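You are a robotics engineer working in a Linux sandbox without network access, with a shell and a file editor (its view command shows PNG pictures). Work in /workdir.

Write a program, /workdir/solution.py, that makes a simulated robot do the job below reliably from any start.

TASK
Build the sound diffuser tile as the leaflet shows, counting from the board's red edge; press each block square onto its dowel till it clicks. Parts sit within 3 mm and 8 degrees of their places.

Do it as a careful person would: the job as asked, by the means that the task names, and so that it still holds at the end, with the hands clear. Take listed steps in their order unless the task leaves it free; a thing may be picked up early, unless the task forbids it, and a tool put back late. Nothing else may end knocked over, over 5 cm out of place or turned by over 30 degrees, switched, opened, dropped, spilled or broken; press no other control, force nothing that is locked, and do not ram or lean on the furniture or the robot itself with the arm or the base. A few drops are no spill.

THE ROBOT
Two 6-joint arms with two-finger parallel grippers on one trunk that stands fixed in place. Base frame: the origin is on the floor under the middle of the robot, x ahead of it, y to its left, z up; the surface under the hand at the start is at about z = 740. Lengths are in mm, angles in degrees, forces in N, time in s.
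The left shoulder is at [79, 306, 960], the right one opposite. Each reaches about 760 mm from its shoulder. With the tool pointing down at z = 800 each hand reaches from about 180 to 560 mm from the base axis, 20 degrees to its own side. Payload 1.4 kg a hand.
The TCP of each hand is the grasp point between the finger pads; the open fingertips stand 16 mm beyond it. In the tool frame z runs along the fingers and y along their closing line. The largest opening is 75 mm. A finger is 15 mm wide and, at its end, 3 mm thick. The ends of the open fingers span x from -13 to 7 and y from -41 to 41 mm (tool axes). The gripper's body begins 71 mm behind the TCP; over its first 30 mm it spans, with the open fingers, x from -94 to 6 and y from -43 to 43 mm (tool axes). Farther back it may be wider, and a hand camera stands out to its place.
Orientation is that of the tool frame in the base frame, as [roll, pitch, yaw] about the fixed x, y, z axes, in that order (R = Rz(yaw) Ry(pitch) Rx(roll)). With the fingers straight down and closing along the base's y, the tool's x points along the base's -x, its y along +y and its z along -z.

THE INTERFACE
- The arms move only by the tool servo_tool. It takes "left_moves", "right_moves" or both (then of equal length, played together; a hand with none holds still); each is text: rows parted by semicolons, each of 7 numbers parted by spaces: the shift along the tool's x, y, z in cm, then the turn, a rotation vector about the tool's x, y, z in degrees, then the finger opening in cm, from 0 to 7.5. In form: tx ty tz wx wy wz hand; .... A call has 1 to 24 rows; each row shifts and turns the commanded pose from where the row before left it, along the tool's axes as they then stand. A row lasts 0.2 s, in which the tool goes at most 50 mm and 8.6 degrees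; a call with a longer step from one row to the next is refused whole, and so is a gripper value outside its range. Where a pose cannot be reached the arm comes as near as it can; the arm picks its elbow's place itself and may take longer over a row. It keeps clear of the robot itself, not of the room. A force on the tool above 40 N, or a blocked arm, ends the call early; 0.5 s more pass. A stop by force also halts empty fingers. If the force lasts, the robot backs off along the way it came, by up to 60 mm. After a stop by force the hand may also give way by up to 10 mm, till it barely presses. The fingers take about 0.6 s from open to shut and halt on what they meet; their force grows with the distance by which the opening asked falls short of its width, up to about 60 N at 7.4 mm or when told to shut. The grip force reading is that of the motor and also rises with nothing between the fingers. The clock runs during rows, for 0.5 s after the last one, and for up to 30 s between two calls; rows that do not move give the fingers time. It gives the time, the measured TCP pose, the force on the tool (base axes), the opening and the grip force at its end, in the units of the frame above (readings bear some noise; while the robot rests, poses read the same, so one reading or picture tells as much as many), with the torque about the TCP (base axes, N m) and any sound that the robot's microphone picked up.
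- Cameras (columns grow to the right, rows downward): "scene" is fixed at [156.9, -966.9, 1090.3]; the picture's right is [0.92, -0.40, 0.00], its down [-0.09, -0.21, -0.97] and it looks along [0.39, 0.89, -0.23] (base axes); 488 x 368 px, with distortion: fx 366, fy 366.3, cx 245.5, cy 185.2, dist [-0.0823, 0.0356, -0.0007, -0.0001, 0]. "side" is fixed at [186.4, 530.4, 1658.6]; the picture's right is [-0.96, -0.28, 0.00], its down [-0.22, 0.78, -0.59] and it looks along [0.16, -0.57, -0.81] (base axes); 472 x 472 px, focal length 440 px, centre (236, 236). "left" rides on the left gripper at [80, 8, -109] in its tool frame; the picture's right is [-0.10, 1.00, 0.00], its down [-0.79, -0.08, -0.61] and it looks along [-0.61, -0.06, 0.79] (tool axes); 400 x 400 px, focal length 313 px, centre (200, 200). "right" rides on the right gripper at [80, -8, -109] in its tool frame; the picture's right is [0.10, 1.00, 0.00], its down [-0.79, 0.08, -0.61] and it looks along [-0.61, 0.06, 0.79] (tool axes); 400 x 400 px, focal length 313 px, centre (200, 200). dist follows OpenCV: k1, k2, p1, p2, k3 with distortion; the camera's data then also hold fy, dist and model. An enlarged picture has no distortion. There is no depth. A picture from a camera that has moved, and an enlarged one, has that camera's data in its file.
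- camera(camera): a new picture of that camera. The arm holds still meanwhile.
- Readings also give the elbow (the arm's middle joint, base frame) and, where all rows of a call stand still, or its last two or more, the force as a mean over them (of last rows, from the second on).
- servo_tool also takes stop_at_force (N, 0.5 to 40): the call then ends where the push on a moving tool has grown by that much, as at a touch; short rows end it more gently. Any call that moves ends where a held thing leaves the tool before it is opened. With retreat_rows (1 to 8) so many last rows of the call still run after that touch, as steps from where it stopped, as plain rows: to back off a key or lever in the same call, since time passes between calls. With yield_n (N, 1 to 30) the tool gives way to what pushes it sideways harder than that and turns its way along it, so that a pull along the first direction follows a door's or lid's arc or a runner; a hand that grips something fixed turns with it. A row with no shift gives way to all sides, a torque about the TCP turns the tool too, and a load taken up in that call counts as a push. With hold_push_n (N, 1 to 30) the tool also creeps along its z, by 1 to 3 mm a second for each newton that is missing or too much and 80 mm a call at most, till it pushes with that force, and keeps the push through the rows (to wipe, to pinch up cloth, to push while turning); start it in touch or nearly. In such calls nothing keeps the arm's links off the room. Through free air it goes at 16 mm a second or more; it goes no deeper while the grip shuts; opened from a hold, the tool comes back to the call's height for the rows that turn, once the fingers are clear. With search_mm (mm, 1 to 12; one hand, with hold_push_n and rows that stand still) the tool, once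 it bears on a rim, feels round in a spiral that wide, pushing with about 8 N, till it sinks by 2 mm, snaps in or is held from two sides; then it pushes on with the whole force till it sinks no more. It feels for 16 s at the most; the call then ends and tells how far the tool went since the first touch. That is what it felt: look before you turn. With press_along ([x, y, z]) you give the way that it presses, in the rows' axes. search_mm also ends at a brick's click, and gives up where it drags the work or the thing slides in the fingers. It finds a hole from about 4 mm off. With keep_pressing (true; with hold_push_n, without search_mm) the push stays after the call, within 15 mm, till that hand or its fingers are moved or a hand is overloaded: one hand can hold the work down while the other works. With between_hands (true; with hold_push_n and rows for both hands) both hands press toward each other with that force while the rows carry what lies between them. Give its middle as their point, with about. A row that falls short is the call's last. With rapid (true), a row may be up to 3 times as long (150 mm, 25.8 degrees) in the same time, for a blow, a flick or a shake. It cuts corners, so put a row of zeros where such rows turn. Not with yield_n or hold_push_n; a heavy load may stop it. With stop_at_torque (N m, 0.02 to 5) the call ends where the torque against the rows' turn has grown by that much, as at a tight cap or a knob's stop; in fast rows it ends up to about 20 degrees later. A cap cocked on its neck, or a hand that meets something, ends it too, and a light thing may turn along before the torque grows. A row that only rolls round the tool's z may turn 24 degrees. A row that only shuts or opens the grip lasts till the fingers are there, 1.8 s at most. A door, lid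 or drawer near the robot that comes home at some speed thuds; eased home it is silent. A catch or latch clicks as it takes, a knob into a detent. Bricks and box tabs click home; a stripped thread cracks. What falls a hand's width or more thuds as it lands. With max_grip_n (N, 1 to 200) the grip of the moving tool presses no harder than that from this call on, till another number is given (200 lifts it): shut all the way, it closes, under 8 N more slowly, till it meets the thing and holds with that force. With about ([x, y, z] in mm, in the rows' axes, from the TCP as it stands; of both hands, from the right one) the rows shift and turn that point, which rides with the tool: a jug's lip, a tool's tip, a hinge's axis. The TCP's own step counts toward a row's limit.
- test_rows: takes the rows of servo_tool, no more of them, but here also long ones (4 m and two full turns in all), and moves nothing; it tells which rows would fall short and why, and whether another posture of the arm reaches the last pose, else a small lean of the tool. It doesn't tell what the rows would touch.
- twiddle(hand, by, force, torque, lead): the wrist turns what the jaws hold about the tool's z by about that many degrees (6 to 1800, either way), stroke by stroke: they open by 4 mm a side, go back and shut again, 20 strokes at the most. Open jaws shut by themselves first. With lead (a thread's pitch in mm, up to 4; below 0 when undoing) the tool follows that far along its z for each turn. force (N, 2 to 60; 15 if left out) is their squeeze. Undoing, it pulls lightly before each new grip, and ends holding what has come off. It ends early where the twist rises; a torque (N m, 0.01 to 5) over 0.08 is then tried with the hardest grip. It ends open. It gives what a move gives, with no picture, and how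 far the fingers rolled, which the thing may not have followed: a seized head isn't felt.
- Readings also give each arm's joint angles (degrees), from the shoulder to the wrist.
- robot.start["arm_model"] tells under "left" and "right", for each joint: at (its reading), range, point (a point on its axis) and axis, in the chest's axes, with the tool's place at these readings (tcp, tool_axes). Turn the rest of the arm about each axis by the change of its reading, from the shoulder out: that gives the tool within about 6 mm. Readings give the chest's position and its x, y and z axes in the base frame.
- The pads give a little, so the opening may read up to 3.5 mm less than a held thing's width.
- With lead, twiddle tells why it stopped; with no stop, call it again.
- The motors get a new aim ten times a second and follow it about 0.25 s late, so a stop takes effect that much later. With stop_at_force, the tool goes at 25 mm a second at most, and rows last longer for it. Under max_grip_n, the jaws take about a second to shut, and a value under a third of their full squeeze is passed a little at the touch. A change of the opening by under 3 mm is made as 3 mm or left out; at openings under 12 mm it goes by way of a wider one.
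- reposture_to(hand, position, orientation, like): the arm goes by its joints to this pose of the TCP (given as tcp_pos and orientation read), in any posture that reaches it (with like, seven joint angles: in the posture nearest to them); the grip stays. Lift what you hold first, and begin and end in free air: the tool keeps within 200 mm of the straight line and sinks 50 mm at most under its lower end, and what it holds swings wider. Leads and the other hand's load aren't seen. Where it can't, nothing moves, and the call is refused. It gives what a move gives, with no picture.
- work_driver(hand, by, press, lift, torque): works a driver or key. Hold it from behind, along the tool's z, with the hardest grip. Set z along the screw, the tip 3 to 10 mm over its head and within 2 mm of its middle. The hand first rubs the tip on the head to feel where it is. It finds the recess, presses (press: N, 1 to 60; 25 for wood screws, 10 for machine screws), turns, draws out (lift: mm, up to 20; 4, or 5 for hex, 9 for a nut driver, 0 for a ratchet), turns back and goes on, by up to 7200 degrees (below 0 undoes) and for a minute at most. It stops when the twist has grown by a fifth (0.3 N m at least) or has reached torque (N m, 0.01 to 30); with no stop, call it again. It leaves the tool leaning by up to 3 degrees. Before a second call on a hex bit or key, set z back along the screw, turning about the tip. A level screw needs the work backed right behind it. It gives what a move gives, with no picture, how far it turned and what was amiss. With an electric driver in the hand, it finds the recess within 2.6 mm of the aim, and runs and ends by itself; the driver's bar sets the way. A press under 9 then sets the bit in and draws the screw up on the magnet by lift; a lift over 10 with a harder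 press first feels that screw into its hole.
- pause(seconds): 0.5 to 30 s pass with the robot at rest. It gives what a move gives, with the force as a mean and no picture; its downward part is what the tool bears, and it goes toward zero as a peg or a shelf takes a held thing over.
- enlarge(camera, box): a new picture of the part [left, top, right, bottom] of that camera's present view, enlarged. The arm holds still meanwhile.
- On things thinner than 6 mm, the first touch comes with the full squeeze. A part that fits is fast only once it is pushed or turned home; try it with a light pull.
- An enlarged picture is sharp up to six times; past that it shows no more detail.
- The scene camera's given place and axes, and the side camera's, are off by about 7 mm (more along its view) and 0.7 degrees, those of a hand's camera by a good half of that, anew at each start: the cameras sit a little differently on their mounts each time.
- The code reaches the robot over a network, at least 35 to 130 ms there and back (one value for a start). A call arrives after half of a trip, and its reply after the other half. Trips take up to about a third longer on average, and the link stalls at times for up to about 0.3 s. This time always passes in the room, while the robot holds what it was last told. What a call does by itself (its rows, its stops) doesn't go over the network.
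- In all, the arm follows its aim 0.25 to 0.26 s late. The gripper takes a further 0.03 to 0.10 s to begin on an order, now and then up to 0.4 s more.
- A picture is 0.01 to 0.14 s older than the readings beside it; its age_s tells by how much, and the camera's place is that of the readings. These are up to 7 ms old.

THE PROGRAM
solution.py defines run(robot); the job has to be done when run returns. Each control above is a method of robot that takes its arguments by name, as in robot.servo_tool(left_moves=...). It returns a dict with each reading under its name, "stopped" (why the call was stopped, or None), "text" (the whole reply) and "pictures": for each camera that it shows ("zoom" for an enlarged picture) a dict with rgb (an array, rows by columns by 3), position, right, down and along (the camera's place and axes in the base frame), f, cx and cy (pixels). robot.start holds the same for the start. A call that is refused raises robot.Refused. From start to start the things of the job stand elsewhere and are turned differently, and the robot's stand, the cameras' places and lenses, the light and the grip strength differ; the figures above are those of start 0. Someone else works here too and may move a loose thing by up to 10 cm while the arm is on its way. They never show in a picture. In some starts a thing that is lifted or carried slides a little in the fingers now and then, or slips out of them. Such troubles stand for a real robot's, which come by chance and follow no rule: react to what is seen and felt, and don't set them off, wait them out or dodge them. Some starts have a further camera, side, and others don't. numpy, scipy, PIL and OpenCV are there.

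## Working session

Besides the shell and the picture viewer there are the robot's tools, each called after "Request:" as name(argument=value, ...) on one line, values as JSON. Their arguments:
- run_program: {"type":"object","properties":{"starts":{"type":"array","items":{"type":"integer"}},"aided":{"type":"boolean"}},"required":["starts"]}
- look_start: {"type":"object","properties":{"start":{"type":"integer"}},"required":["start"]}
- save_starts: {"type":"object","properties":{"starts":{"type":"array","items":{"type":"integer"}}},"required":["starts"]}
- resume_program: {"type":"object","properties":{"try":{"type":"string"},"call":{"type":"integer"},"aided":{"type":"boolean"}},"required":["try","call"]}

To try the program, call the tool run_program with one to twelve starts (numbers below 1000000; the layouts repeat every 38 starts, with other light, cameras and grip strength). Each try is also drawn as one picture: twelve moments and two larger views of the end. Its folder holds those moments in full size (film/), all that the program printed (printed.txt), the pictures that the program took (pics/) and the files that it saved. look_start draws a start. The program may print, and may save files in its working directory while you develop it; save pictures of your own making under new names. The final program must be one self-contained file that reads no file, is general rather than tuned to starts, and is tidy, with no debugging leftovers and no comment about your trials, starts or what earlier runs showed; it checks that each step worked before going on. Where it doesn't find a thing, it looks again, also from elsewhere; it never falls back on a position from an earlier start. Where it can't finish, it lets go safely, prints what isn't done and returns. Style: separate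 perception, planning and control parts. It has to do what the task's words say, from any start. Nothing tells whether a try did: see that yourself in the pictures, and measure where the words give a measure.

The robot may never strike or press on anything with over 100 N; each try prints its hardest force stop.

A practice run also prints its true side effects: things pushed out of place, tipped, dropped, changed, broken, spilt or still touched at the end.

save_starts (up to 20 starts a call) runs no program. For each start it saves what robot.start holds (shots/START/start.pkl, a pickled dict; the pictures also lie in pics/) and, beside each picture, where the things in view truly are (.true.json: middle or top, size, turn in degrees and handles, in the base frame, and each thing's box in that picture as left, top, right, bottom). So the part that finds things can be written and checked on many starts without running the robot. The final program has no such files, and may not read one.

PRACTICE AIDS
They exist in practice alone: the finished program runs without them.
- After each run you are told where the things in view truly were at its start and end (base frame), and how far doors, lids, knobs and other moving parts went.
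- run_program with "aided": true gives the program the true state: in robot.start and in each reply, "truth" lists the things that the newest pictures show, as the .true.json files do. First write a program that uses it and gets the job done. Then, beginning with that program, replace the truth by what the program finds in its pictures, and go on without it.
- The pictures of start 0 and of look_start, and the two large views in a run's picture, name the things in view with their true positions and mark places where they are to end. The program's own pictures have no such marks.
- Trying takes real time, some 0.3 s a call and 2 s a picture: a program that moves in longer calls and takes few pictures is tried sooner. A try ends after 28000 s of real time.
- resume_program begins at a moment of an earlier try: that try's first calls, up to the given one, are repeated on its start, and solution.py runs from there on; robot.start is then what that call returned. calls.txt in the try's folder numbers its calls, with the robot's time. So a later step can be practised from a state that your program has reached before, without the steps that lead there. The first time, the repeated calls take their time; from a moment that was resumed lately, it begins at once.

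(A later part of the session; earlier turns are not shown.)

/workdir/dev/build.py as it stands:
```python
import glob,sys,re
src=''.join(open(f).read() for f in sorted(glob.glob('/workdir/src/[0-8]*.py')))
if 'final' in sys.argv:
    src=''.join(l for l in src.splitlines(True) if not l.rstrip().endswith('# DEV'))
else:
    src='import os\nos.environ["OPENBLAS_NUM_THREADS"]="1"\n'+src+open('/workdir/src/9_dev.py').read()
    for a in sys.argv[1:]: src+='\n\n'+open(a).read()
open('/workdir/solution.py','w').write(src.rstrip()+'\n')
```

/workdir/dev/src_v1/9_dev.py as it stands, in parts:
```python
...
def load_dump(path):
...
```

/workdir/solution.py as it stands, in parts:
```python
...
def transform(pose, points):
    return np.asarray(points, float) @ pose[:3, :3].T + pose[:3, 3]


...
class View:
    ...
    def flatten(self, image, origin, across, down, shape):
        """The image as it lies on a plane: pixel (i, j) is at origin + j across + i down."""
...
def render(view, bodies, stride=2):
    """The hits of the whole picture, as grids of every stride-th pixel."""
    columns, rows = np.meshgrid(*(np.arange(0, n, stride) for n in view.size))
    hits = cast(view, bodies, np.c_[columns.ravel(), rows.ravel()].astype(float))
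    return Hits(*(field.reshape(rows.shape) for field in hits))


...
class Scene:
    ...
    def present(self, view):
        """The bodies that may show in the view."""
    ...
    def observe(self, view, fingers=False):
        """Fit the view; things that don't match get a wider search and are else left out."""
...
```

View /workdir/runs/033_start201/film.png

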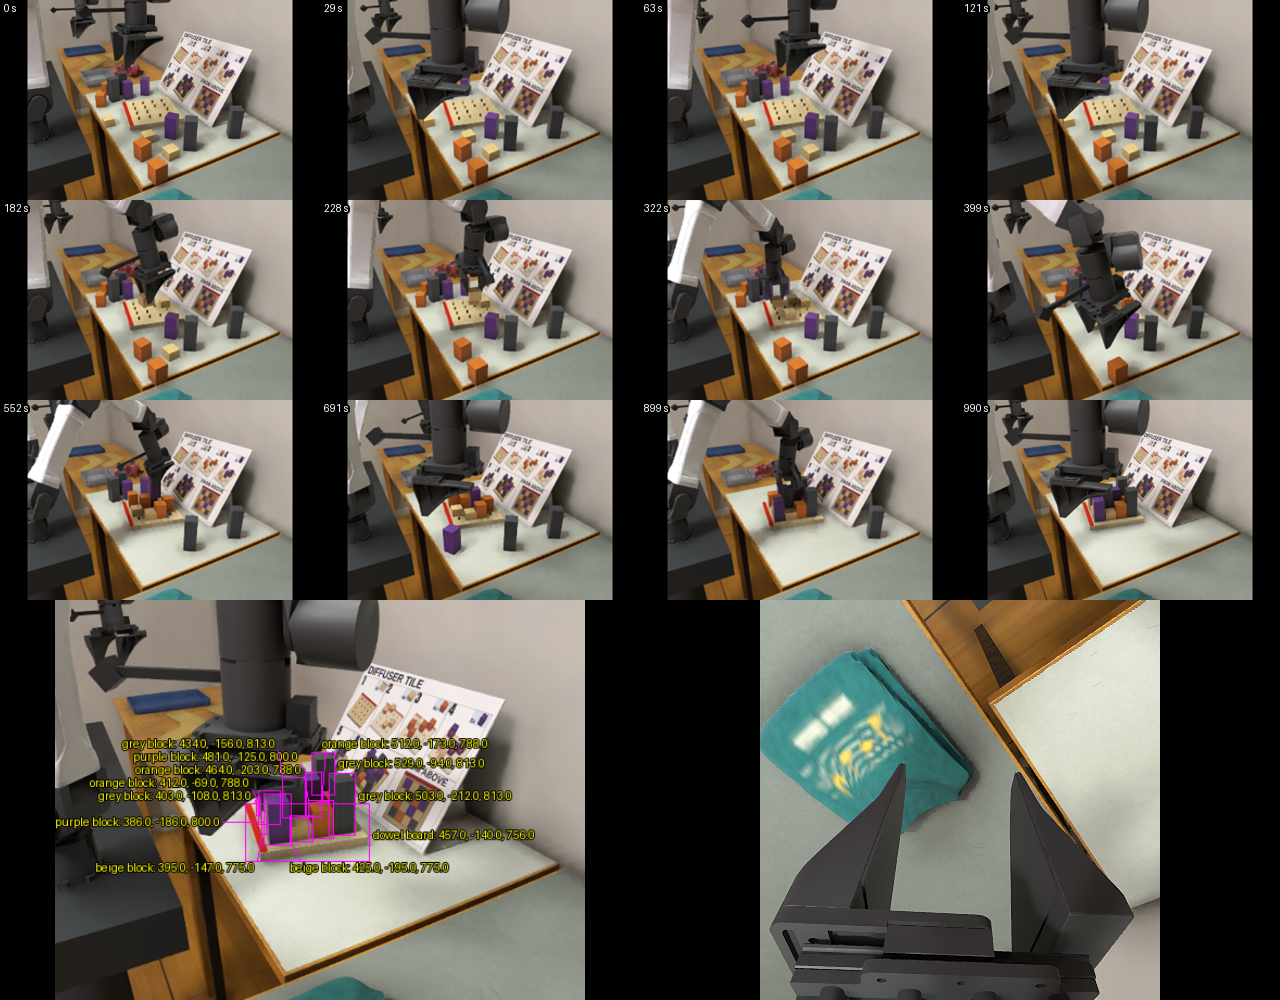

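```bash
cd /workdir; python3 dev/build.py; cat > /tmp/q.py <<'E'
import sys,glob; sys.path.insert(0,'/workdir')
from solution import *
acc=0; w=0
for f in sorted(glob.glob('runs/032_start117/dump/*'))[10:75]:
    sc,v=load_dump(f)
    if not sc.leaflet or sc.leaflet not in sc.present(v): continue
    if 'before' in f: sc.observe(v)
    L=sc.leaflet.local; s=0.3; o=transform(L,(-210,148.5,2))
    B=[b for b in sc.present(v) if b is not sc.leaflet]
    hid=cv2.dilate(np.uint8(cv2.resize(np.float32(render(v,B).body>=0),(400,400))>0),np.ones((7,7)))>0
    m=v.flatten(np.float32(v.free&~hid),o,s*L[:3,0],-s*L[:3,1],(990,1400))>.99
    im=v.flatten(v.rgb,o,s*L[:3,0],-s*L[:3,1],(990,1400))
    i,j=np.indices(m.shape); P=o+s*j[...,None]*L[:3,0]-s*i[...,None]*L[:3,1]-v.camera[:3,3]; d=np.linalg.norm(P,axis=2)
    k=m*((abs(P@L[:3,2])/d)*(200/d)**2)**6
    if m.sum()>5000: acc=acc+k[...,None]*im*220/np.percentile(im[m],90); w=w+k
cv2.imwrite('view/a.png',np.clip(acc/np.maximum(w,1e-30)[...,None],0,255)[...,::-1].astype(np.uint8))
E
python3 /tmp/q.py; cp dev/final_v1.py solution.py
```

```text
(no output)
```

View /workdir/view/a.png

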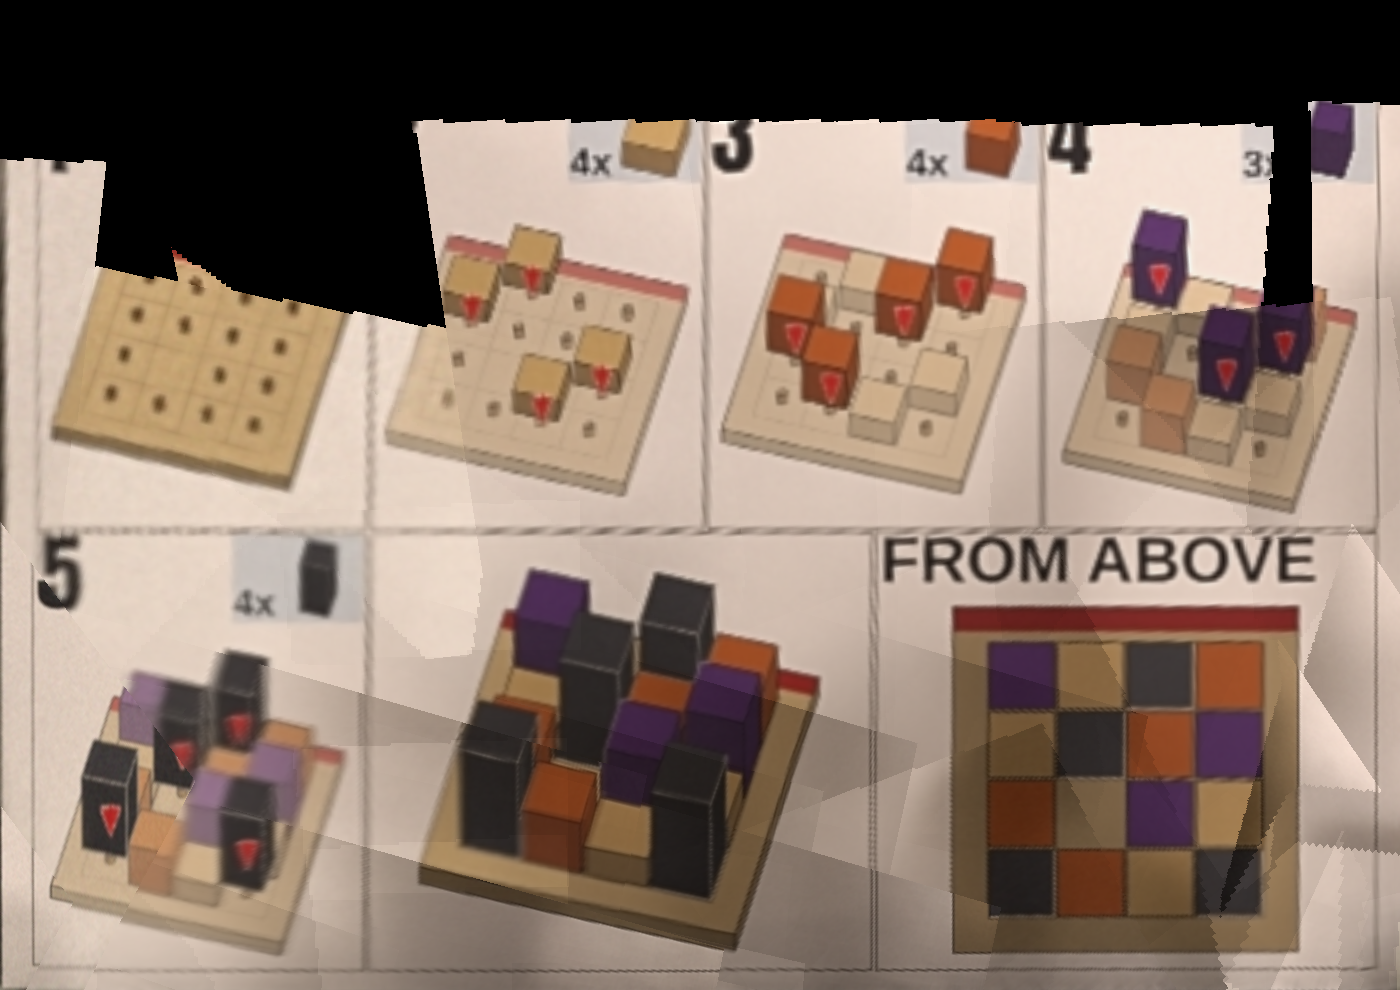

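```bash
cd /workdir; python3 dev/build.py
```

```text
(no output)
```

Request:
run_program(starts=[202,204,1001,2417,3533,4649,5783,6871,7919,8123,9257,10388], aided=true)

```text
start 202: the program ran to its end; ended at 909 s after 502 calls; force stops 0; side effects: none; picture: runs/034_start202/film.png
truly, at the start (base frame, mm): dowel board middle [465.0, -40.0, 756.0], turned -90.0 degrees; purple block middle [446.0, 240.0, 780.0], turned 126.0 degrees; beige block middle [385.0, 104.0, 755.0], turned 126.0 degrees; grey block middle [521.0, -205.0, 792.0], turned 143.0 degrees; orange block middle [418.0, -293.0, 767.0], turned 109.0 degrees; beige block middle [316.0, 36.0, 755.0], turned -75.0 degrees; grey block middle [474.0, 121.0, 792.0], turned -154.0 degrees; orange block middle [362.0, 214.0, 767.0], turned -166.0 degrees; purple block middle [588.0, -309.0, 780.0], turned 112.0 degrees; orange block middle [313.0, -29.0, 767.0], turned 87.0 degrees; purple block middle [310.0, 118.0, 780.0], turned 36.0 degrees; beige block middle [511.0, -277.0, 755.0], turned -2.0 degrees; grey block middle [347.0, -317.0, 792.0], turned -16.0 degrees; orange block middle [317.0, -213.0, 767.0], turned -34.0 degrees; beige block middle [396.0, -204.0, 755.0], turned -35.0 degrees; grey block middle [639.0, 234.0, 792.0], turned -14.0 degrees
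truly, at the end (base frame, mm): dowel board middle [465.0, -41.0, 756.0], turned -90.0 degrees; purple block middle [525.0, 19.0, 800.0], turned 90.0 degrees; beige block middle [405.0, -60.0, 775.0], turned -90.0 degrees; grey block middle [525.0, -61.0, 813.0], turned 90.0 degrees; orange block middle [485.0, -61.0, 788.0], turned -180.0 degrees; beige block middle [485.0, 19.0, 775.0], turned -90.0 degrees; grey block middle [405.0, 20.0, 813.0], turned 90.0 degrees; orange block middle [445.0, 20.0, 788.0], turned -180.0 degrees; purple block middle [445.0, -60.0, 800.0], turned 90.0 degrees; orange block middle [525.0, -101.0, 788.0], turned -180.0 degrees; purple block middle [485.0, -101.0, 800.0], turned -1.0 degrees; beige block middle [445.0, -100.0, 775.0], turned 90.0 degrees; grey block middle [405.0, -100.0, 813.0], turned 89.0 degrees; orange block middle [405.0, -20.0, 788.0], turned 91.0 degrees; beige block middle [525.0, -21.0, 775.0], turned 0.0 degrees; grey block middle [485.0, -21.0, 813.0], turned 0.0 degrees
The tile is built: every block clicked onto its dowel.

start 204: the program ran to its end; ended at 985 s after 531 calls; force stops 0; side effects: none; picture: runs/034_start204/film.png
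truly, at the start (base frame, mm): dowel board middle [471.0, -123.0, 756.0], turned -94.0 degrees; purple block middle [506.0, 35.0, 780.0], turned 147.0 degrees; beige block middle [360.0, 33.0, 755.0], turned 65.0 degrees; grey block middle [464.0, -386.0, 792.0], turned 90.0 degrees; orange block middle [299.0, -367.0, 767.0], turned -135.0 degrees; beige block middle [542.0, -441.0, 755.0], turned 77.0 degrees; grey block middle [337.0, 166.0, 792.0], turned 45.0 degrees; orange block middle [321.0, -82.0, 767.0], turned -154.0 degrees; purple block middle [332.0, -453.0, 780.0], turned -68.0 degrees; orange block middle [307.0, -148.0, 767.0], turned 76.0 degrees; purple block middle [528.0, 106.0, 780.0], turned 104.0 degrees; beige block middle [317.0, -259.0, 755.0], turned -83.0 degrees; grey block middle [470.0, -306.0, 792.0], turned -1.0 degrees; orange block middle [526.0, -337.0, 767.0], turned -95.0 degrees; beige block middle [408.0, 127.0, 755.0], turned 21.0 degrees; grey block middle [669.0, 134.0, 792.0], turned 34.0 degrees
truly, at the end (base frame, mm): dowel board middle [471.0, -124.0, 756.0], turned -94.0 degrees; purple block middle [535.0, -69.0, 800.0], turned 86.0 degrees; beige block middle [532.0, -109.0, 775.0], turned 86.0 degrees; grey block middle [529.0, -149.0, 813.0], turned 85.0 degrees; orange block middle [412.0, -100.0, 788.0], turned -4.0 degrees; beige block middle [495.0, -66.0, 775.0], turned -95.0 degrees; grey block middle [415.0, -60.0, 813.0], turned 86.0 degrees; orange block middle [455.0, -63.0, 788.0], turned 175.0 degrees; purple block middle [486.0, -186.0, 800.0], turned -5.0 degrees; orange block middle [526.0, -189.0, 788.0], turned 86.0 degrees; purple block middle [449.0, -143.0, 800.0], turned 175.0 degrees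; beige block middle [446.0, -183.0, 775.0], turned -4.0 degrees; grey block middle [492.0, -106.0, 813.0], turned -5.0 degrees; orange block middle [489.0, -146.0, 788.0], turned -5.0 degrees; beige block middle [409.0, -140.0, 775.0], turned -5.0 degrees; grey block middle [406.0, -180.0, 813.0], turned 87.0 degrees
The tile is built: every block clicked onto its dowel.

start 1001: the program ran to its end; ended at 1222 s after 629 calls; force stops 0; side effects: none; picture: runs/034_start1001/film.png
truly, at the start (base frame, mm): dowel board middle [404.0, -48.0, 756.0], turned -94.0 degrees; purple block middle [283.0, 264.0, 780.0], turned -32.0 degrees; beige block middle [349.0, 190.0, 755.0], turned -14.0 degrees; grey block middle [253.0, -48.0, 792.0], turned -67.0 degrees; orange block middle [271.0, -340.0, 767.0], turned 20.0 degrees; beige block middle [448.0, -266.0, 755.0], turned 115.0 degrees; grey block middle [609.0, 248.0, 792.0], turned -76.0 degrees; orange block middle [268.0, 171.0, 767.0], turned -96.0 degrees; purple block middle [294.0, -209.0, 780.0], turned -140.0 degrees; orange block middle [243.0, 67.0, 767.0], turned 102.0 degrees; purple block middle [486.0, 152.0, 780.0], turned 124.0 degrees; beige block middle [486.0, -338.0, 755.0], turned -15.0 degrees; grey block middle [617.0, -263.0, 792.0], turned 106.0 degrees; orange block middle [333.0, -280.0, 767.0], turned -86.0 degrees; beige block middle [468.0, 248.0, 755.0], turned 14.0 degrees; grey block middle [337.0, 124.0, 792.0], turned 78.0 degrees
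truly, at the end (base frame, mm): dowel board middle [404.0, -47.0, 756.0], turned -95.0 degrees; purple block middle [382.0, -65.0, 800.0], turned -95.0 degrees; beige block middle [342.0, -62.0, 775.0], turned 174.0 degrees; grey block middle [462.0, -72.0, 813.0], turned -94.0 degrees; orange block middle [422.0, -69.0, 788.0], turned 85.0 degrees; beige block middle [465.0, -32.0, 775.0], turned 175.0 degrees; grey block middle [349.0, 18.0, 813.0], turned -95.0 degrees; orange block middle [345.0, -22.0, 788.0], turned 84.0 degrees; purple block middle [418.0, -109.0, 800.0], turned 175.0 degrees; orange block middle [389.0, 14.0, 788.0], turned 175.0 degrees; purple block middle [468.0, 8.0, 800.0], turned -4.0 degrees; beige block middle [428.0, 11.0, 775.0], turned 85.0 degrees; grey block middle [339.0, -102.0, 813.0], turned 175.0 degrees; orange block middle [458.0, -112.0, 788.0], turned 86.0 degrees; beige block middle [379.0, -105.0, 775.0], turned -95.0 degrees; grey block middle [425.0, -29.0, 813.0], turned 85.0 degrees
The tile is built: every block clicked onto its dowel.

start 2417: the program ran to its end; ended at 1062 s after 552 calls; force stops 0; side effects: none; picture: runs/034_start2417/film.png
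truly, at the start (base frame, mm): dowel board middle [524.0, -4.0, 756.0], turned -86.0 degrees; purple block middle [365.0, 255.0, 780.0], turned 94.0 degrees; beige block middle [425.0, 228.0, 755.0], turned -98.0 degrees; grey block middle [368.0, -319.0, 792.0], turned -159.0 degrees; orange block middle [762.0, -205.0, 767.0], turned -13.0 degrees; beige block middle [449.0, 145.0, 755.0], turned -92.0 degrees; grey block middle [583.0, 261.0, 792.0], turned -26.0 degrees; orange block middle [440.0, 297.0, 767.0], turned 74.0 degrees; purple block middle [366.0, -91.0, 780.0], turned -104.0 degrees; orange block middle [380.0, 83.0, 767.0], turned 173.0 degrees; purple block middle [719.0, 307.0, 780.0], turned 148.0 degrees; beige block middle [446.0, -200.0, 755.0], turned 51.0 degrees; grey block middle [543.0, -219.0, 792.0], turned 110.0 degrees; orange block middle [643.0, -223.0, 767.0], turned -19.0 degrees; beige block middle [553.0, 176.0, 755.0], turned 37.0 degrees; grey block middle [376.0, 156.0, 792.0], turned -3.0 degrees
truly, at the end (base frame, mm): dowel board middle [523.0, -5.0, 756.0], turned -86.0 degrees; purple block middle [578.0, 60.0, 800.0], turned 94.0 degrees; beige block middle [538.0, 57.0, 775.0], turned -86.0 degrees; grey block middle [584.0, -20.0, 813.0], turned -176.0 degrees; orange block middle [461.0, 11.0, 788.0], turned -86.0 degrees; beige block middle [464.0, -29.0, 775.0], turned -177.0 degrees; grey block middle [541.0, 17.0, 813.0], turned -86.0 degrees; orange block middle [498.0, 54.0, 788.0], turned 94.0 degrees; purple block middle [547.0, -63.0, 800.0], turned -87.0 degrees; orange block middle [587.0, -60.0, 788.0], turned 94.0 degrees; purple block middle [504.0, -26.0, 800.0], turned 94.0 degrees; beige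 block middle [507.0, -66.0, 775.0], turned 94.0 degrees; grey block middle [467.0, -69.0, 813.0], turned 94.0 degrees; orange block middle [544.0, -23.0, 788.0], turned 3.0 degrees; beige block middle [581.0, 20.0, 775.0], turned 4.0 degrees; grey block middle [458.0, 51.0, 813.0], turned 4.0 degrees
The tile is built: every block clicked onto its dowel.

start 3533: the program ran to its end; ended at 977 s after 534 calls; force stops 0; side effects: none; picture: runs/034_start3533/film.png
truly, at the start (base frame, mm): dowel board middle [515.0, -40.0, 756.0], turned -90.0 degrees; purple block middle [493.0, 178.0, 780.0], turned -148.0 degrees; beige block middle [418.0, 275.0, 755.0], turned -53.0 degrees; grey block middle [344.0, -139.0, 792.0], turned -3.0 degrees; orange block middle [572.0, -297.0, 767.0], turned -52.0 degrees; beige block middle [496.0, -283.0, 755.0], turned 153.0 degrees; grey block middle [550.0, 110.0, 792.0], turned -166.0 degrees; orange block middle [415.0, 167.0, 767.0], turned -9.0 degrees; purple block middle [492.0, -198.0, 780.0], turned 153.0 degrees; orange block middle [348.0, 231.0, 767.0], turned 175.0 degrees; purple block middle [606.0, 239.0, 780.0], turned 43.0 degrees; beige block middle [426.0, 106.0, 755.0], turned 173.0 degrees; grey block middle [582.0, -206.0, 792.0], turned 81.0 degrees; orange block middle [370.0, -25.0, 767.0], turned -74.0 degrees; beige block middle [359.0, 58.0, 755.0], turned -41.0 degrees; grey block middle [709.0, 230.0, 792.0], turned -155.0 degrees
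truly, at the end (base frame, mm): dowel board middle [514.0, -40.0, 756.0], turned -90.0 degrees; purple block middle [494.0, -60.0, 800.0], turned -180.0 degrees; beige block middle [534.0, 20.0, 775.0], turned -90.0 degrees; grey block middle [534.0, -20.0, 813.0], turned -1.0 degrees; orange block middle [534.0, -60.0, 788.0], turned -91.0 degrees; beige block middle [574.0, -21.0, 775.0], turned 90.0 degrees; grey block middle [454.0, 20.0, 813.0], turned 90.0 degrees; orange block middle [494.0, 20.0, 788.0], turned 0.0 degrees; purple block middle [534.0, -100.0, 800.0], turned 89.0 degrees; orange block middle [454.0, -20.0, 788.0], turned 89.0 degrees; purple block middle [574.0, 19.0, 800.0], turned -1.0 degrees; beige block middle [454.0, -60.0, 775.0], turned 179.0 degrees; grey block middle [574.0, -61.0, 813.0], turned 90.0 degrees; orange block middle [574.0, -101.0, 788.0], turned 180.0 degrees; beige block middle [494.0, -100.0, 775.0], turned 0.0 degrees; grey block middle [454.0, -100.0, 813.0], turned -1.0 degrees
The tile is built: every block clicked onto its dowel.

start 4649: the program ran to its end; ended at 1029 s after 539 calls; force stops 0; side effects: none; picture: runs/034_start4649/film.png
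truly, at the start (base frame, mm): dowel board middle [404.0, -48.0, 756.0], turned -94.0 degrees; purple block middle [283.0, 264.0, 780.0], turned -32.0 degrees; beige block middle [349.0, 190.0, 755.0], turned -14.0 degrees; grey block middle [253.0, -48.0, 792.0], turned -67.0 degrees; orange block middle [271.0, -340.0, 767.0], turned 20.0 degrees; beige block middle [448.0, -266.0, 755.0], turned 115.0 degrees; grey block middle [609.0, 248.0, 792.0], turned -76.0 degrees; orange block middle [268.0, 171.0, 767.0], turned -96.0 degrees; purple block middle [294.0, -209.0, 780.0], turned -140.0 degrees; orange block middle [243.0, 67.0, 767.0], turned 102.0 degrees; purple block middle [486.0, 152.0, 780.0], turned 124.0 degrees; beige block middle [486.0, -338.0, 755.0], turned -15.0 degrees; grey block middle [617.0, -263.0, 792.0], turned 106.0 degrees; orange block middle [333.0, -280.0, 767.0], turned -86.0 degrees; beige block middle [468.0, 248.0, 755.0], turned 14.0 degrees; grey block middle [337.0, 124.0, 792.0], turned 78.0 degrees
truly, at the end (base frame, mm): dowel board middle [404.0, -48.0, 756.0], turned -94.0 degrees; purple block middle [382.0, -67.0, 800.0], turned -94.0 degrees; beige block middle [342.0, -64.0, 775.0], turned -94.0 degrees; grey block middle [462.0, -73.0, 813.0], turned -4.0 degrees; orange block middle [422.0, -70.0, 788.0], turned 175.0 degrees; beige block middle [465.0, -33.0, 775.0], turned 175.0 degrees; grey block middle [348.0, 16.0, 813.0], turned -95.0 degrees; orange block middle [345.0, -24.0, 788.0], turned 85.0 degrees; purple block middle [419.0, -110.0, 800.0], turned -95.0 degrees; orange block middle [388.0, 13.0, 788.0], turned 176.0 degrees; purple block middle [468.0, 7.0, 800.0], turned -4.0 degrees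; beige block middle [428.0, 10.0, 775.0], turned 175.0 degrees; grey block middle [339.0, -103.0, 813.0], turned 176.0 degrees; orange block middle [459.0, -113.0, 788.0], turned 85.0 degrees; beige block middle [379.0, -107.0, 775.0], turned -95.0 degrees; grey block middle [425.0, -30.0, 813.0], turned 85.0 degrees
The tile is built: every block clicked onto its dowel.

start 5783: the program ran to its end; ended at 956 s after 524 calls; force stops 0; side effects: none; picture: runs/034_start5783/film.png
truly, at the start (base frame, mm): dowel board middle [473.0, 67.0, 756.0], turned -93.0 degrees; purple block middle [505.0, 284.0, 780.0], turned 137.0 degrees; beige block middle [464.0, 216.0, 755.0], turned -115.0 degrees; grey block middle [325.0, -262.0, 792.0], turned 21.0 degrees; orange block middle [343.0, -163.0, 767.0], turned 52.0 degrees; beige block middle [541.0, -170.0, 755.0], turned 107.0 degrees; grey block middle [413.0, 359.0, 792.0], turned 131.0 degrees; orange block middle [325.0, 235.0, 767.0], turned -63.0 degrees; purple block middle [420.0, -194.0, 780.0], turned -55.0 degrees; orange block middle [392.0, 252.0, 767.0], turned 99.0 degrees; purple block middle [551.0, 379.0, 780.0], turned 101.0 degrees; beige block middle [324.0, -4.0, 755.0], turned -166.0 degrees; grey block middle [634.0, -197.0, 792.0], turned 121.0 degrees; orange block middle [314.0, 110.0, 767.0], turned -44.0 degrees; beige block middle [497.0, -105.0, 755.0], turned 121.0 degrees; grey block middle [610.0, 311.0, 792.0], turned -59.0 degrees
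truly, at the end (base frame, mm): dowel board middle [472.0, 67.0, 756.0], turned -92.0 degrees; purple block middle [490.0, 6.0, 800.0], turned 87.0 degrees; beige block middle [495.0, 126.0, 775.0], turned 87.0 degrees; grey block middle [410.0, 9.0, 813.0], turned -3.0 degrees; orange block middle [491.0, 46.0, 788.0], turned -3.0 degrees; beige block middle [411.0, 49.0, 775.0], turned 87.0 degrees; grey block middle [493.0, 86.0, 813.0], turned -2.0 degrees; orange block middle [530.0, 4.0, 788.0], turned -92.0 degrees; purple block middle [451.0, 48.0, 800.0], turned -2.0 degrees; orange block middle [413.0, 89.0, 788.0], turned -3.0 degrees; purple block middle [535.0, 124.0, 800.0], turned 87.0 degrees; beige block middle [533.0, 84.0, 775.0], turned 177.0 degrees; grey block middle [415.0, 129.0, 813.0], turned 178.0 degrees; orange block middle [455.0, 128.0, 788.0], turned -93.0 degrees; beige block middle [450.0, 8.0, 775.0], turned 177.0 degrees; grey block middle [531.0, 44.0, 813.0], turned -92.0 degrees
The tile is built: every block clicked onto its dowel.

start 6871: the program ran to its end; ended at 990 s after 540 calls; force stops 0; side effects: none; picture: runs/034_start6871/film.png
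truly, at the start (base frame, mm): dowel board middle [415.0, -40.0, 756.0], turned -90.0 degrees; purple block middle [591.0, 225.0, 780.0], turned 33.0 degrees; beige block middle [251.0, 49.0, 755.0], turned 142.0 degrees; grey block middle [495.0, -348.0, 792.0], turned -58.0 degrees; orange block middle [308.0, -245.0, 767.0], turned -137.0 degrees; beige block middle [295.0, -178.0, 755.0], turned -76.0 degrees; grey block middle [333.0, 108.0, 792.0], turned -93.0 degrees; orange block middle [300.0, 171.0, 767.0], turned 140.0 degrees; purple block middle [659.0, -295.0, 780.0], turned -140.0 degrees; orange block middle [301.0, 249.0, 767.0], turned 18.0 degrees; purple block middle [453.0, 105.0, 780.0], turned 41.0 degrees; beige block middle [255.0, -83.0, 755.0], turned -165.0 degrees; grey block middle [386.0, -301.0, 792.0], turned -148.0 degrees; orange block middle [460.0, -243.0, 767.0], turned -123.0 degrees; beige block middle [472.0, 233.0, 755.0], turned -32.0 degrees; grey block middle [378.0, 205.0, 792.0], turned 175.0 degrees
truly, at the end (base frame, mm): dowel board middle [415.0, -40.0, 756.0], turned -90.0 degrees; purple block middle [395.0, -60.0, 800.0], turned 89.0 degrees; beige block middle [394.0, -100.0, 775.0], turned -90.0 degrees; grey block middle [435.0, -20.0, 813.0], turned 0.0 degrees; orange block middle [474.0, -100.0, 788.0], turned -90.0 degrees; beige block middle [435.0, 20.0, 775.0], turned 0.0 degrees; grey block middle [355.0, 20.0, 813.0], turned 179.0 degrees; orange block middle [355.0, -20.0, 788.0], turned 89.0 degrees; purple block middle [434.0, -100.0, 800.0], turned -91.0 degrees; orange block middle [395.0, 20.0, 788.0], turned -91.0 degrees; purple block middle [475.0, 20.0, 800.0], turned -90.0 degrees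; beige block middle [475.0, -20.0, 775.0], turned 180.0 degrees; grey block middle [475.0, -60.0, 813.0], turned 180.0 degrees; orange block middle [435.0, -60.0, 788.0], turned -90.0 degrees; beige block middle [355.0, -60.0, 775.0], turned -1.0 degrees; grey block middle [354.0, -100.0, 813.0], turned 89.0 degrees
The tile is built: every block clicked onto its dowel.

start 7919: the program ran to its end; ended at 981 s after 547 calls; force stops 0; side effects: none; picture: runs/034_start7919/film.png
truly, at the start (base frame, mm): dowel board middle [465.0, -140.0, 756.0], turned -90.0 degrees; purple block middle [608.0, 127.0, 780.0], turned 16.0 degrees; beige block middle [355.0, 18.0, 755.0], turned 96.0 degrees; grey block middle [321.0, -158.0, 792.0], turned -17.0 degrees; orange block middle [405.0, -429.0, 767.0], turned 144.0 degrees; beige block middle [313.0, -278.0, 755.0], turned -1.0 degrees; grey block middle [525.0, 106.0, 792.0], turned -106.0 degrees; orange block middle [457.0, 129.0, 767.0], turned -31.0 degrees; purple block middle [355.0, -356.0, 780.0], turned -163.0 degrees; orange block middle [321.0, 85.0, 767.0], turned -61.0 degrees; purple block middle [317.0, 184.0, 780.0], turned 72.0 degrees; beige block middle [437.0, -322.0, 755.0], turned -112.0 degrees; grey block middle [634.0, -429.0, 792.0], turned 11.0 degrees; orange block middle [547.0, -389.0, 767.0], turned -167.0 degrees; beige block middle [528.0, 27.0, 755.0], turned -36.0 degrees; grey block middle [454.0, 37.0, 792.0], turned -151.0 degrees
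truly, at the end (base frame, mm): dowel board middle [464.0, -140.0, 756.0], turned -90.0 degrees; purple block middle [444.0, -160.0, 800.0], turned -90.0 degrees; beige block middle [524.0, -120.0, 775.0], turned 90.0 degrees; grey block middle [524.0, -160.0, 813.0], turned 1.0 degrees; orange block middle [484.0, -160.0, 788.0], turned -90.0 degrees; beige block middle [444.0, -200.0, 775.0], turned 0.0 degrees; grey block middle [404.0, -81.0, 813.0], turned -90.0 degrees; orange block middle [404.0, -121.0, 788.0], turned -91.0 degrees; purple block middle [484.0, -200.0, 800.0], turned -90.0 degrees; orange block middle [524.0, -200.0, 788.0], turned -90.0 degrees; purple block middle [524.0, -80.0, 800.0], turned 90.0 degrees; beige block middle [484.0, -80.0, 775.0], turned -90.0 degrees; grey block middle [404.0, -201.0, 813.0], turned 90.0 degrees; orange block middle [444.0, -80.0, 788.0], turned -90.0 degrees; beige block middle [404.0, -161.0, 775.0], turned 0.0 degrees; grey block middle [484.0, -120.0, 813.0], turned 179.0 degrees
The tile is built: every block clicked onto its dowel.

start 8123: the program ran to its end; ended at 1048 s after 539 calls; force stops 0; side effects: none; picture: runs/034_start8123/film.png
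truly, at the start (base frame, mm): dowel board middle [420.0, -64.0, 756.0], turned -85.0 degrees; purple block middle [386.0, 244.0, 780.0], turned 87.0 degrees; beige block middle [259.0, 61.0, 755.0], turned 139.0 degrees; grey block middle [266.0, -104.0, 792.0], turned -133.0 degrees; orange block middle [387.0, -329.0, 767.0], turned 178.0 degrees; beige block middle [473.0, -218.0, 755.0], turned -33.0 degrees; grey block middle [493.0, 175.0, 792.0], turned -151.0 degrees; orange block middle [339.0, 167.0, 767.0], turned -150.0 degrees; purple block middle [267.0, -178.0, 780.0], turned 19.0 degrees; orange block middle [489.0, 269.0, 767.0], turned 48.0 degrees; purple block middle [422.0, 113.0, 780.0], turned 84.0 degrees; beige block middle [463.0, -309.0, 755.0], turned 155.0 degrees; grey block middle [383.0, -259.0, 792.0], turned -132.0 degrees; orange block middle [576.0, -320.0, 767.0], turned 172.0 degrees; beige block middle [261.0, -3.0, 755.0], turned 89.0 degrees; grey block middle [582.0, 246.0, 792.0], turned 164.0 degrees
truly, at the end (base frame, mm): dowel board middle [420.0, -64.0, 756.0], turned -85.0 degrees; purple block middle [402.0, -86.0, 800.0], turned 96.0 degrees; beige block middle [406.0, -126.0, 775.0], turned 95.0 degrees; grey block middle [438.0, -42.0, 813.0], turned 96.0 degrees; orange block middle [485.0, -118.0, 788.0], turned -85.0 degrees; beige block middle [478.0, -38.0, 775.0], turned 6.0 degrees; grey block middle [354.0, -10.0, 813.0], turned -174.0 degrees; orange block middle [394.0, -6.0, 788.0], turned -85.0 degrees; purple block middle [445.0, -122.0, 800.0], turned 95.0 degrees; orange block middle [358.0, -50.0, 788.0], turned -85.0 degrees; purple block middle [474.0, 1.0, 800.0], turned -174.0 degrees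; beige block middle [434.0, -2.0, 775.0], turned -175.0 degrees; grey block middle [481.0, -78.0, 813.0], turned -174.0 degrees; orange block middle [442.0, -82.0, 788.0], turned -84.0 degrees; beige block middle [362.0, -90.0, 775.0], turned 96.0 degrees; grey block middle [366.0, -129.0, 813.0], turned 95.0 degrees
The tile is built: every block clicked onto its dowel.

start 9257: the program ran to its end; ended at 1047 s after 540 calls; force stops 0; side effects: none; picture: runs/034_start9257/film.png
truly, at the start (base frame, mm): dowel board middle [524.0, -4.0, 756.0], turned -86.0 degrees; purple block middle [365.0, 255.0, 780.0], turned 94.0 degrees; beige block middle [425.0, 228.0, 755.0], turned -98.0 degrees; grey block middle [368.0, -319.0, 792.0], turned -159.0 degrees; orange block middle [762.0, -205.0, 767.0], turned -13.0 degrees; beige block middle [449.0, 145.0, 755.0], turned -92.0 degrees; grey block middle [583.0, 261.0, 792.0], turned -26.0 degrees; orange block middle [440.0, 297.0, 767.0], turned 74.0 degrees; purple block middle [366.0, -91.0, 780.0], turned -104.0 degrees; orange block middle [380.0, 83.0, 767.0], turned 173.0 degrees; purple block middle [719.0, 307.0, 780.0], turned 148.0 degrees; beige block middle [446.0, -200.0, 755.0], turned 51.0 degrees; grey block middle [543.0, -219.0, 792.0], turned 110.0 degrees; orange block middle [643.0, -223.0, 767.0], turned -19.0 degrees; beige block middle [553.0, 176.0, 755.0], turned 37.0 degrees; grey block middle [376.0, 156.0, 792.0], turned -3.0 degrees
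truly, at the end (base frame, mm): dowel board middle [522.0, -4.0, 756.0], turned -86.0 degrees; purple block middle [578.0, 60.0, 800.0], turned 94.0 degrees; beige block middle [538.0, 57.0, 775.0], turned -86.0 degrees; grey block middle [584.0, -20.0, 813.0], turned -86.0 degrees; orange block middle [461.0, 11.0, 788.0], turned -86.0 degrees; beige block middle [464.0, -29.0, 775.0], turned -176.0 degrees; grey block middle [541.0, 17.0, 813.0], turned 5.0 degrees; orange block middle [498.0, 54.0, 788.0], turned 94.0 degrees; purple block middle [547.0, -63.0, 800.0], turned -176.0 degrees; orange block middle [587.0, -60.0, 788.0], turned 94.0 degrees; purple block middle [504.0, -26.0, 800.0], turned 94.0 degrees; beige block middle [507.0, -66.0, 775.0], turned 94.0 degrees; grey block middle [467.0, -69.0, 813.0], turned -176.0 degrees; orange block middle [544.0, -23.0, 788.0], turned 4.0 degrees; beige block middle [581.0, 20.0, 775.0], turned 4.0 degrees; grey block middle [458.0, 51.0, 813.0], turned 4.0 degrees
The tile is built: every block clicked onto its dowel.

start 10388: the program ran to its end; ended at 1093 s after 578 calls; force stops 0; side effects: none; picture: runs/034_start10388/film.png
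truly, at the start (base frame, mm): dowel board middle [471.0, -123.0, 756.0], turned -94.0 degrees; purple block middle [506.0, 35.0, 780.0], turned 147.0 degrees; beige block middle [360.0, 33.0, 755.0], turned 65.0 degrees; grey block middle [464.0, -386.0, 792.0], turned 90.0 degrees; orange block middle [299.0, -367.0, 767.0], turned -135.0 degrees; beige block middle [542.0, -441.0, 755.0], turned 77.0 degrees; grey block middle [337.0, 166.0, 792.0], turned 45.0 degrees; orange block middle [321.0, -82.0, 767.0], turned -154.0 degrees; purple block middle [332.0, -453.0, 780.0], turned -68.0 degrees; orange block middle [307.0, -148.0, 767.0], turned 76.0 degrees; purple block middle [528.0, 106.0, 780.0], turned 104.0 degrees; beige block middle [317.0, -259.0, 755.0], turned -83.0 degrees; grey block middle [470.0, -306.0, 792.0], turned -1.0 degrees; orange block middle [526.0, -337.0, 767.0], turned -95.0 degrees; beige block middle [408.0, 127.0, 755.0], turned 21.0 degrees; grey block middle [669.0, 134.0, 792.0], turned 34.0 degrees
truly, at the end (base frame, mm): dowel board middle [471.0, -125.0, 756.0], turned -94.0 degrees; purple block middle [535.0, -70.0, 800.0], turned 176.0 degrees; beige block middle [532.0, -110.0, 775.0], turned 86.0 degrees; grey block middle [529.0, -150.0, 813.0], turned 175.0 degrees; orange block middle [412.0, -101.0, 788.0], turned -4.0 degrees; beige block middle [495.0, -67.0, 775.0], turned -95.0 degrees; grey block middle [415.0, -61.0, 813.0], turned 85.0 degrees; orange block middle [455.0, -64.0, 788.0], turned 175.0 degrees; purple block middle [486.0, -187.0, 800.0], turned -6.0 degrees; orange block middle [526.0, -190.0, 788.0], turned 86.0 degrees; purple block middle [449.0, -144.0, 800.0], turned 174.0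 degrees; beige block middle [446.0, -184.0, 775.0], turned -4.0 degrees; grey block middle [492.0, -107.0, 813.0], turned -6.0 degrees; orange block middle [489.0, -147.0, 788.0], turned -5.0 degrees; beige block middle [409.0, -141.0, 775.0], turned -4.0 degrees; grey block middle [406.0, -181.0, 813.0], turned 85.0 degrees
The tile is built: every block clicked onto its dowel.
```

```bash
cd /workdir && for r in runs/034_*; do echo "== $r"; grep -E "SETBACK|MOVED|NOTE|!!" $r/log.txt | cut -c1-200 | head -12; done; ls; wc -l solution.py dev/final_v1.py; diff -rq src dev/src_v1
```

```text
== runs/034_start1001
== runs/034_start10388
!! 157 287.7 None ["right hand out of reach, approached as far as the arm can: row 1 (row 1: the arm can't take that pose from this posture; short by 0.0 mm and 3.0 degrees)"]
MOVED 278 502.2 purple block [510.0, 33.0, 780.0] 145.0 0
== runs/034_start202
== runs/034_start204
== runs/034_start2417
!! 79 154.0 stopped in row 9 (left hand): the arm was blocked; the commanded pose is now the measured one ['stopped in row 9 (left hand): the arm was blocked; the commanded pose is now the measured on
!! 213 399.0 stopped in row 10 (right hand): the arm was blocked; the commanded pose is now the measured one ['stopped in row 10 (right hand): the arm was blocked; the commanded pose is now the measur
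!! 319 615.8 None ["left hand out of reach, approached as far as the arm can: row 1 (row 1: the arm can't take that pose from this posture; short by 0.0 mm and 3.0 degrees)"]
!! 440 853.4 stopped in row 11 (right hand): the arm was blocked; the commanded pose is now the measured one ['stopped in row 11 (right hand): the arm was blocked; the commanded pose is now the measur
== runs/034_start3533
!! 293 527.5 stopped in row 10 (left hand): the arm was blocked; the commanded pose is now the measured one ['stopped in row 10 (left hand): the arm was blocked; the commanded pose is now the measured
!! 409 734.5 stopped in row 10 (right hand): the arm was blocked; the commanded pose is now the measured one ['stopped in row 10 (right hand): the arm was blocked; the commanded pose is now the measur
== runs/034_start4649
== runs/034_start5783
== runs/034_start6871
MOVED 62 113.9 beige block [364.0, -196.0, 755.0] -73.0 0
SETBACK 119.6 66 the beige block isn't where it was
== runs/034_start7919
SETBACK 922.2 516 the grey block has slid in the fingers
== runs/034_start8123
== runs/034_start9257
!! 80 153.2 stopped in row 10 (left hand): the arm was blocked; the commanded pose is now the measured one ['stopped in row 10 (left hand): the arm was blocked; the commanded pose is now the measured 
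!! 211 397.3 stopped in row 10 (right hand): the arm was blocked; the commanded pose is now the measured one ['stopped in row 10 (right hand): the arm was blocked; the commanded pose is now the measur
!! 432 846.2 stopped in row 11 (right hand): the arm was blocked; the commanded pose is now the measured one ['stopped in row 11 (right hand): the arm was blocked; the commanded pose is now the measur
!! 475 922.8 stopped in row 10 (left hand): the arm was blocked; the commanded pose is now the measured one ['stopped in row 10 (left hand): the arm was blocked; the commanded pose is now the measured
dev
exp
pics
runs
shots
solution.py
src
start0
view
  2600 solution.py
  2479 dev/final_v1.py
  5079 total
```

```bash
cd /workdir && ls runs/033_start200 runs/034_start2417; sed -n 76,82p runs/034_start2417/calls.txt | cut -c1-420; echo; grep -c blocked runs/033_*/calls.txt; for r in runs/033_*; do echo "== $r"; cat $r/printed.txt | cut -c1-200 | head -20; done
```

```text
runs/033_start200:
calls.txt
film
film.png
pics
printed.txt
solution.py

runs/034_start2417:
calls.txt
dump
film
film.png
log.txt
pics
printed.txt
solution.py
76 145.9 s servo_tool
77 147.9 s servo_tool
78 151.1 s servo_tool
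79 154.0 s servo_tool
80 154.8 s reposture_to
81 155.8 s servo_tool
82 157.2 s servo_tool

runs/033_start200/calls.txt:0
runs/033_start201/calls.txt:0
runs/033_start202/calls.txt:0
runs/033_start203/calls.txt:0
runs/033_start204/calls.txt:0
runs/033_start205/calls.txt:0
runs/033_start206/calls.txt:0
runs/033_start207/calls.txt:0
runs/033_start208/calls.txt:0
runs/033_start209/calls.txt:0
== runs/033_start200
The tile is built: every block clicked onto its dowel.
== runs/033_start201
The tile is built: every block clicked onto its dowel.
== runs/033_start202
Trying again: the right arm fell short of its aim.
The tile is built: every block clicked onto its dowel.
== runs/033_start203
The tile is built: every block clicked onto its dowel.
== runs/033_start204
Trying again: the right arm fell short of its aim.
The tile is built: every block clicked onto its dowel.
== runs/033_start205
The tile is built: every block clicked onto its dowel.
== runs/033_start206
The tile is built: every block clicked onto its dowel.
== runs/033_start207
The tile is built: every block clicked onto its dowel.
== runs/033_start208
The tile is built: every block clicked onto its dowel.
== runs/033_start209
The tile is built: every block clicked onto its dowel.
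```

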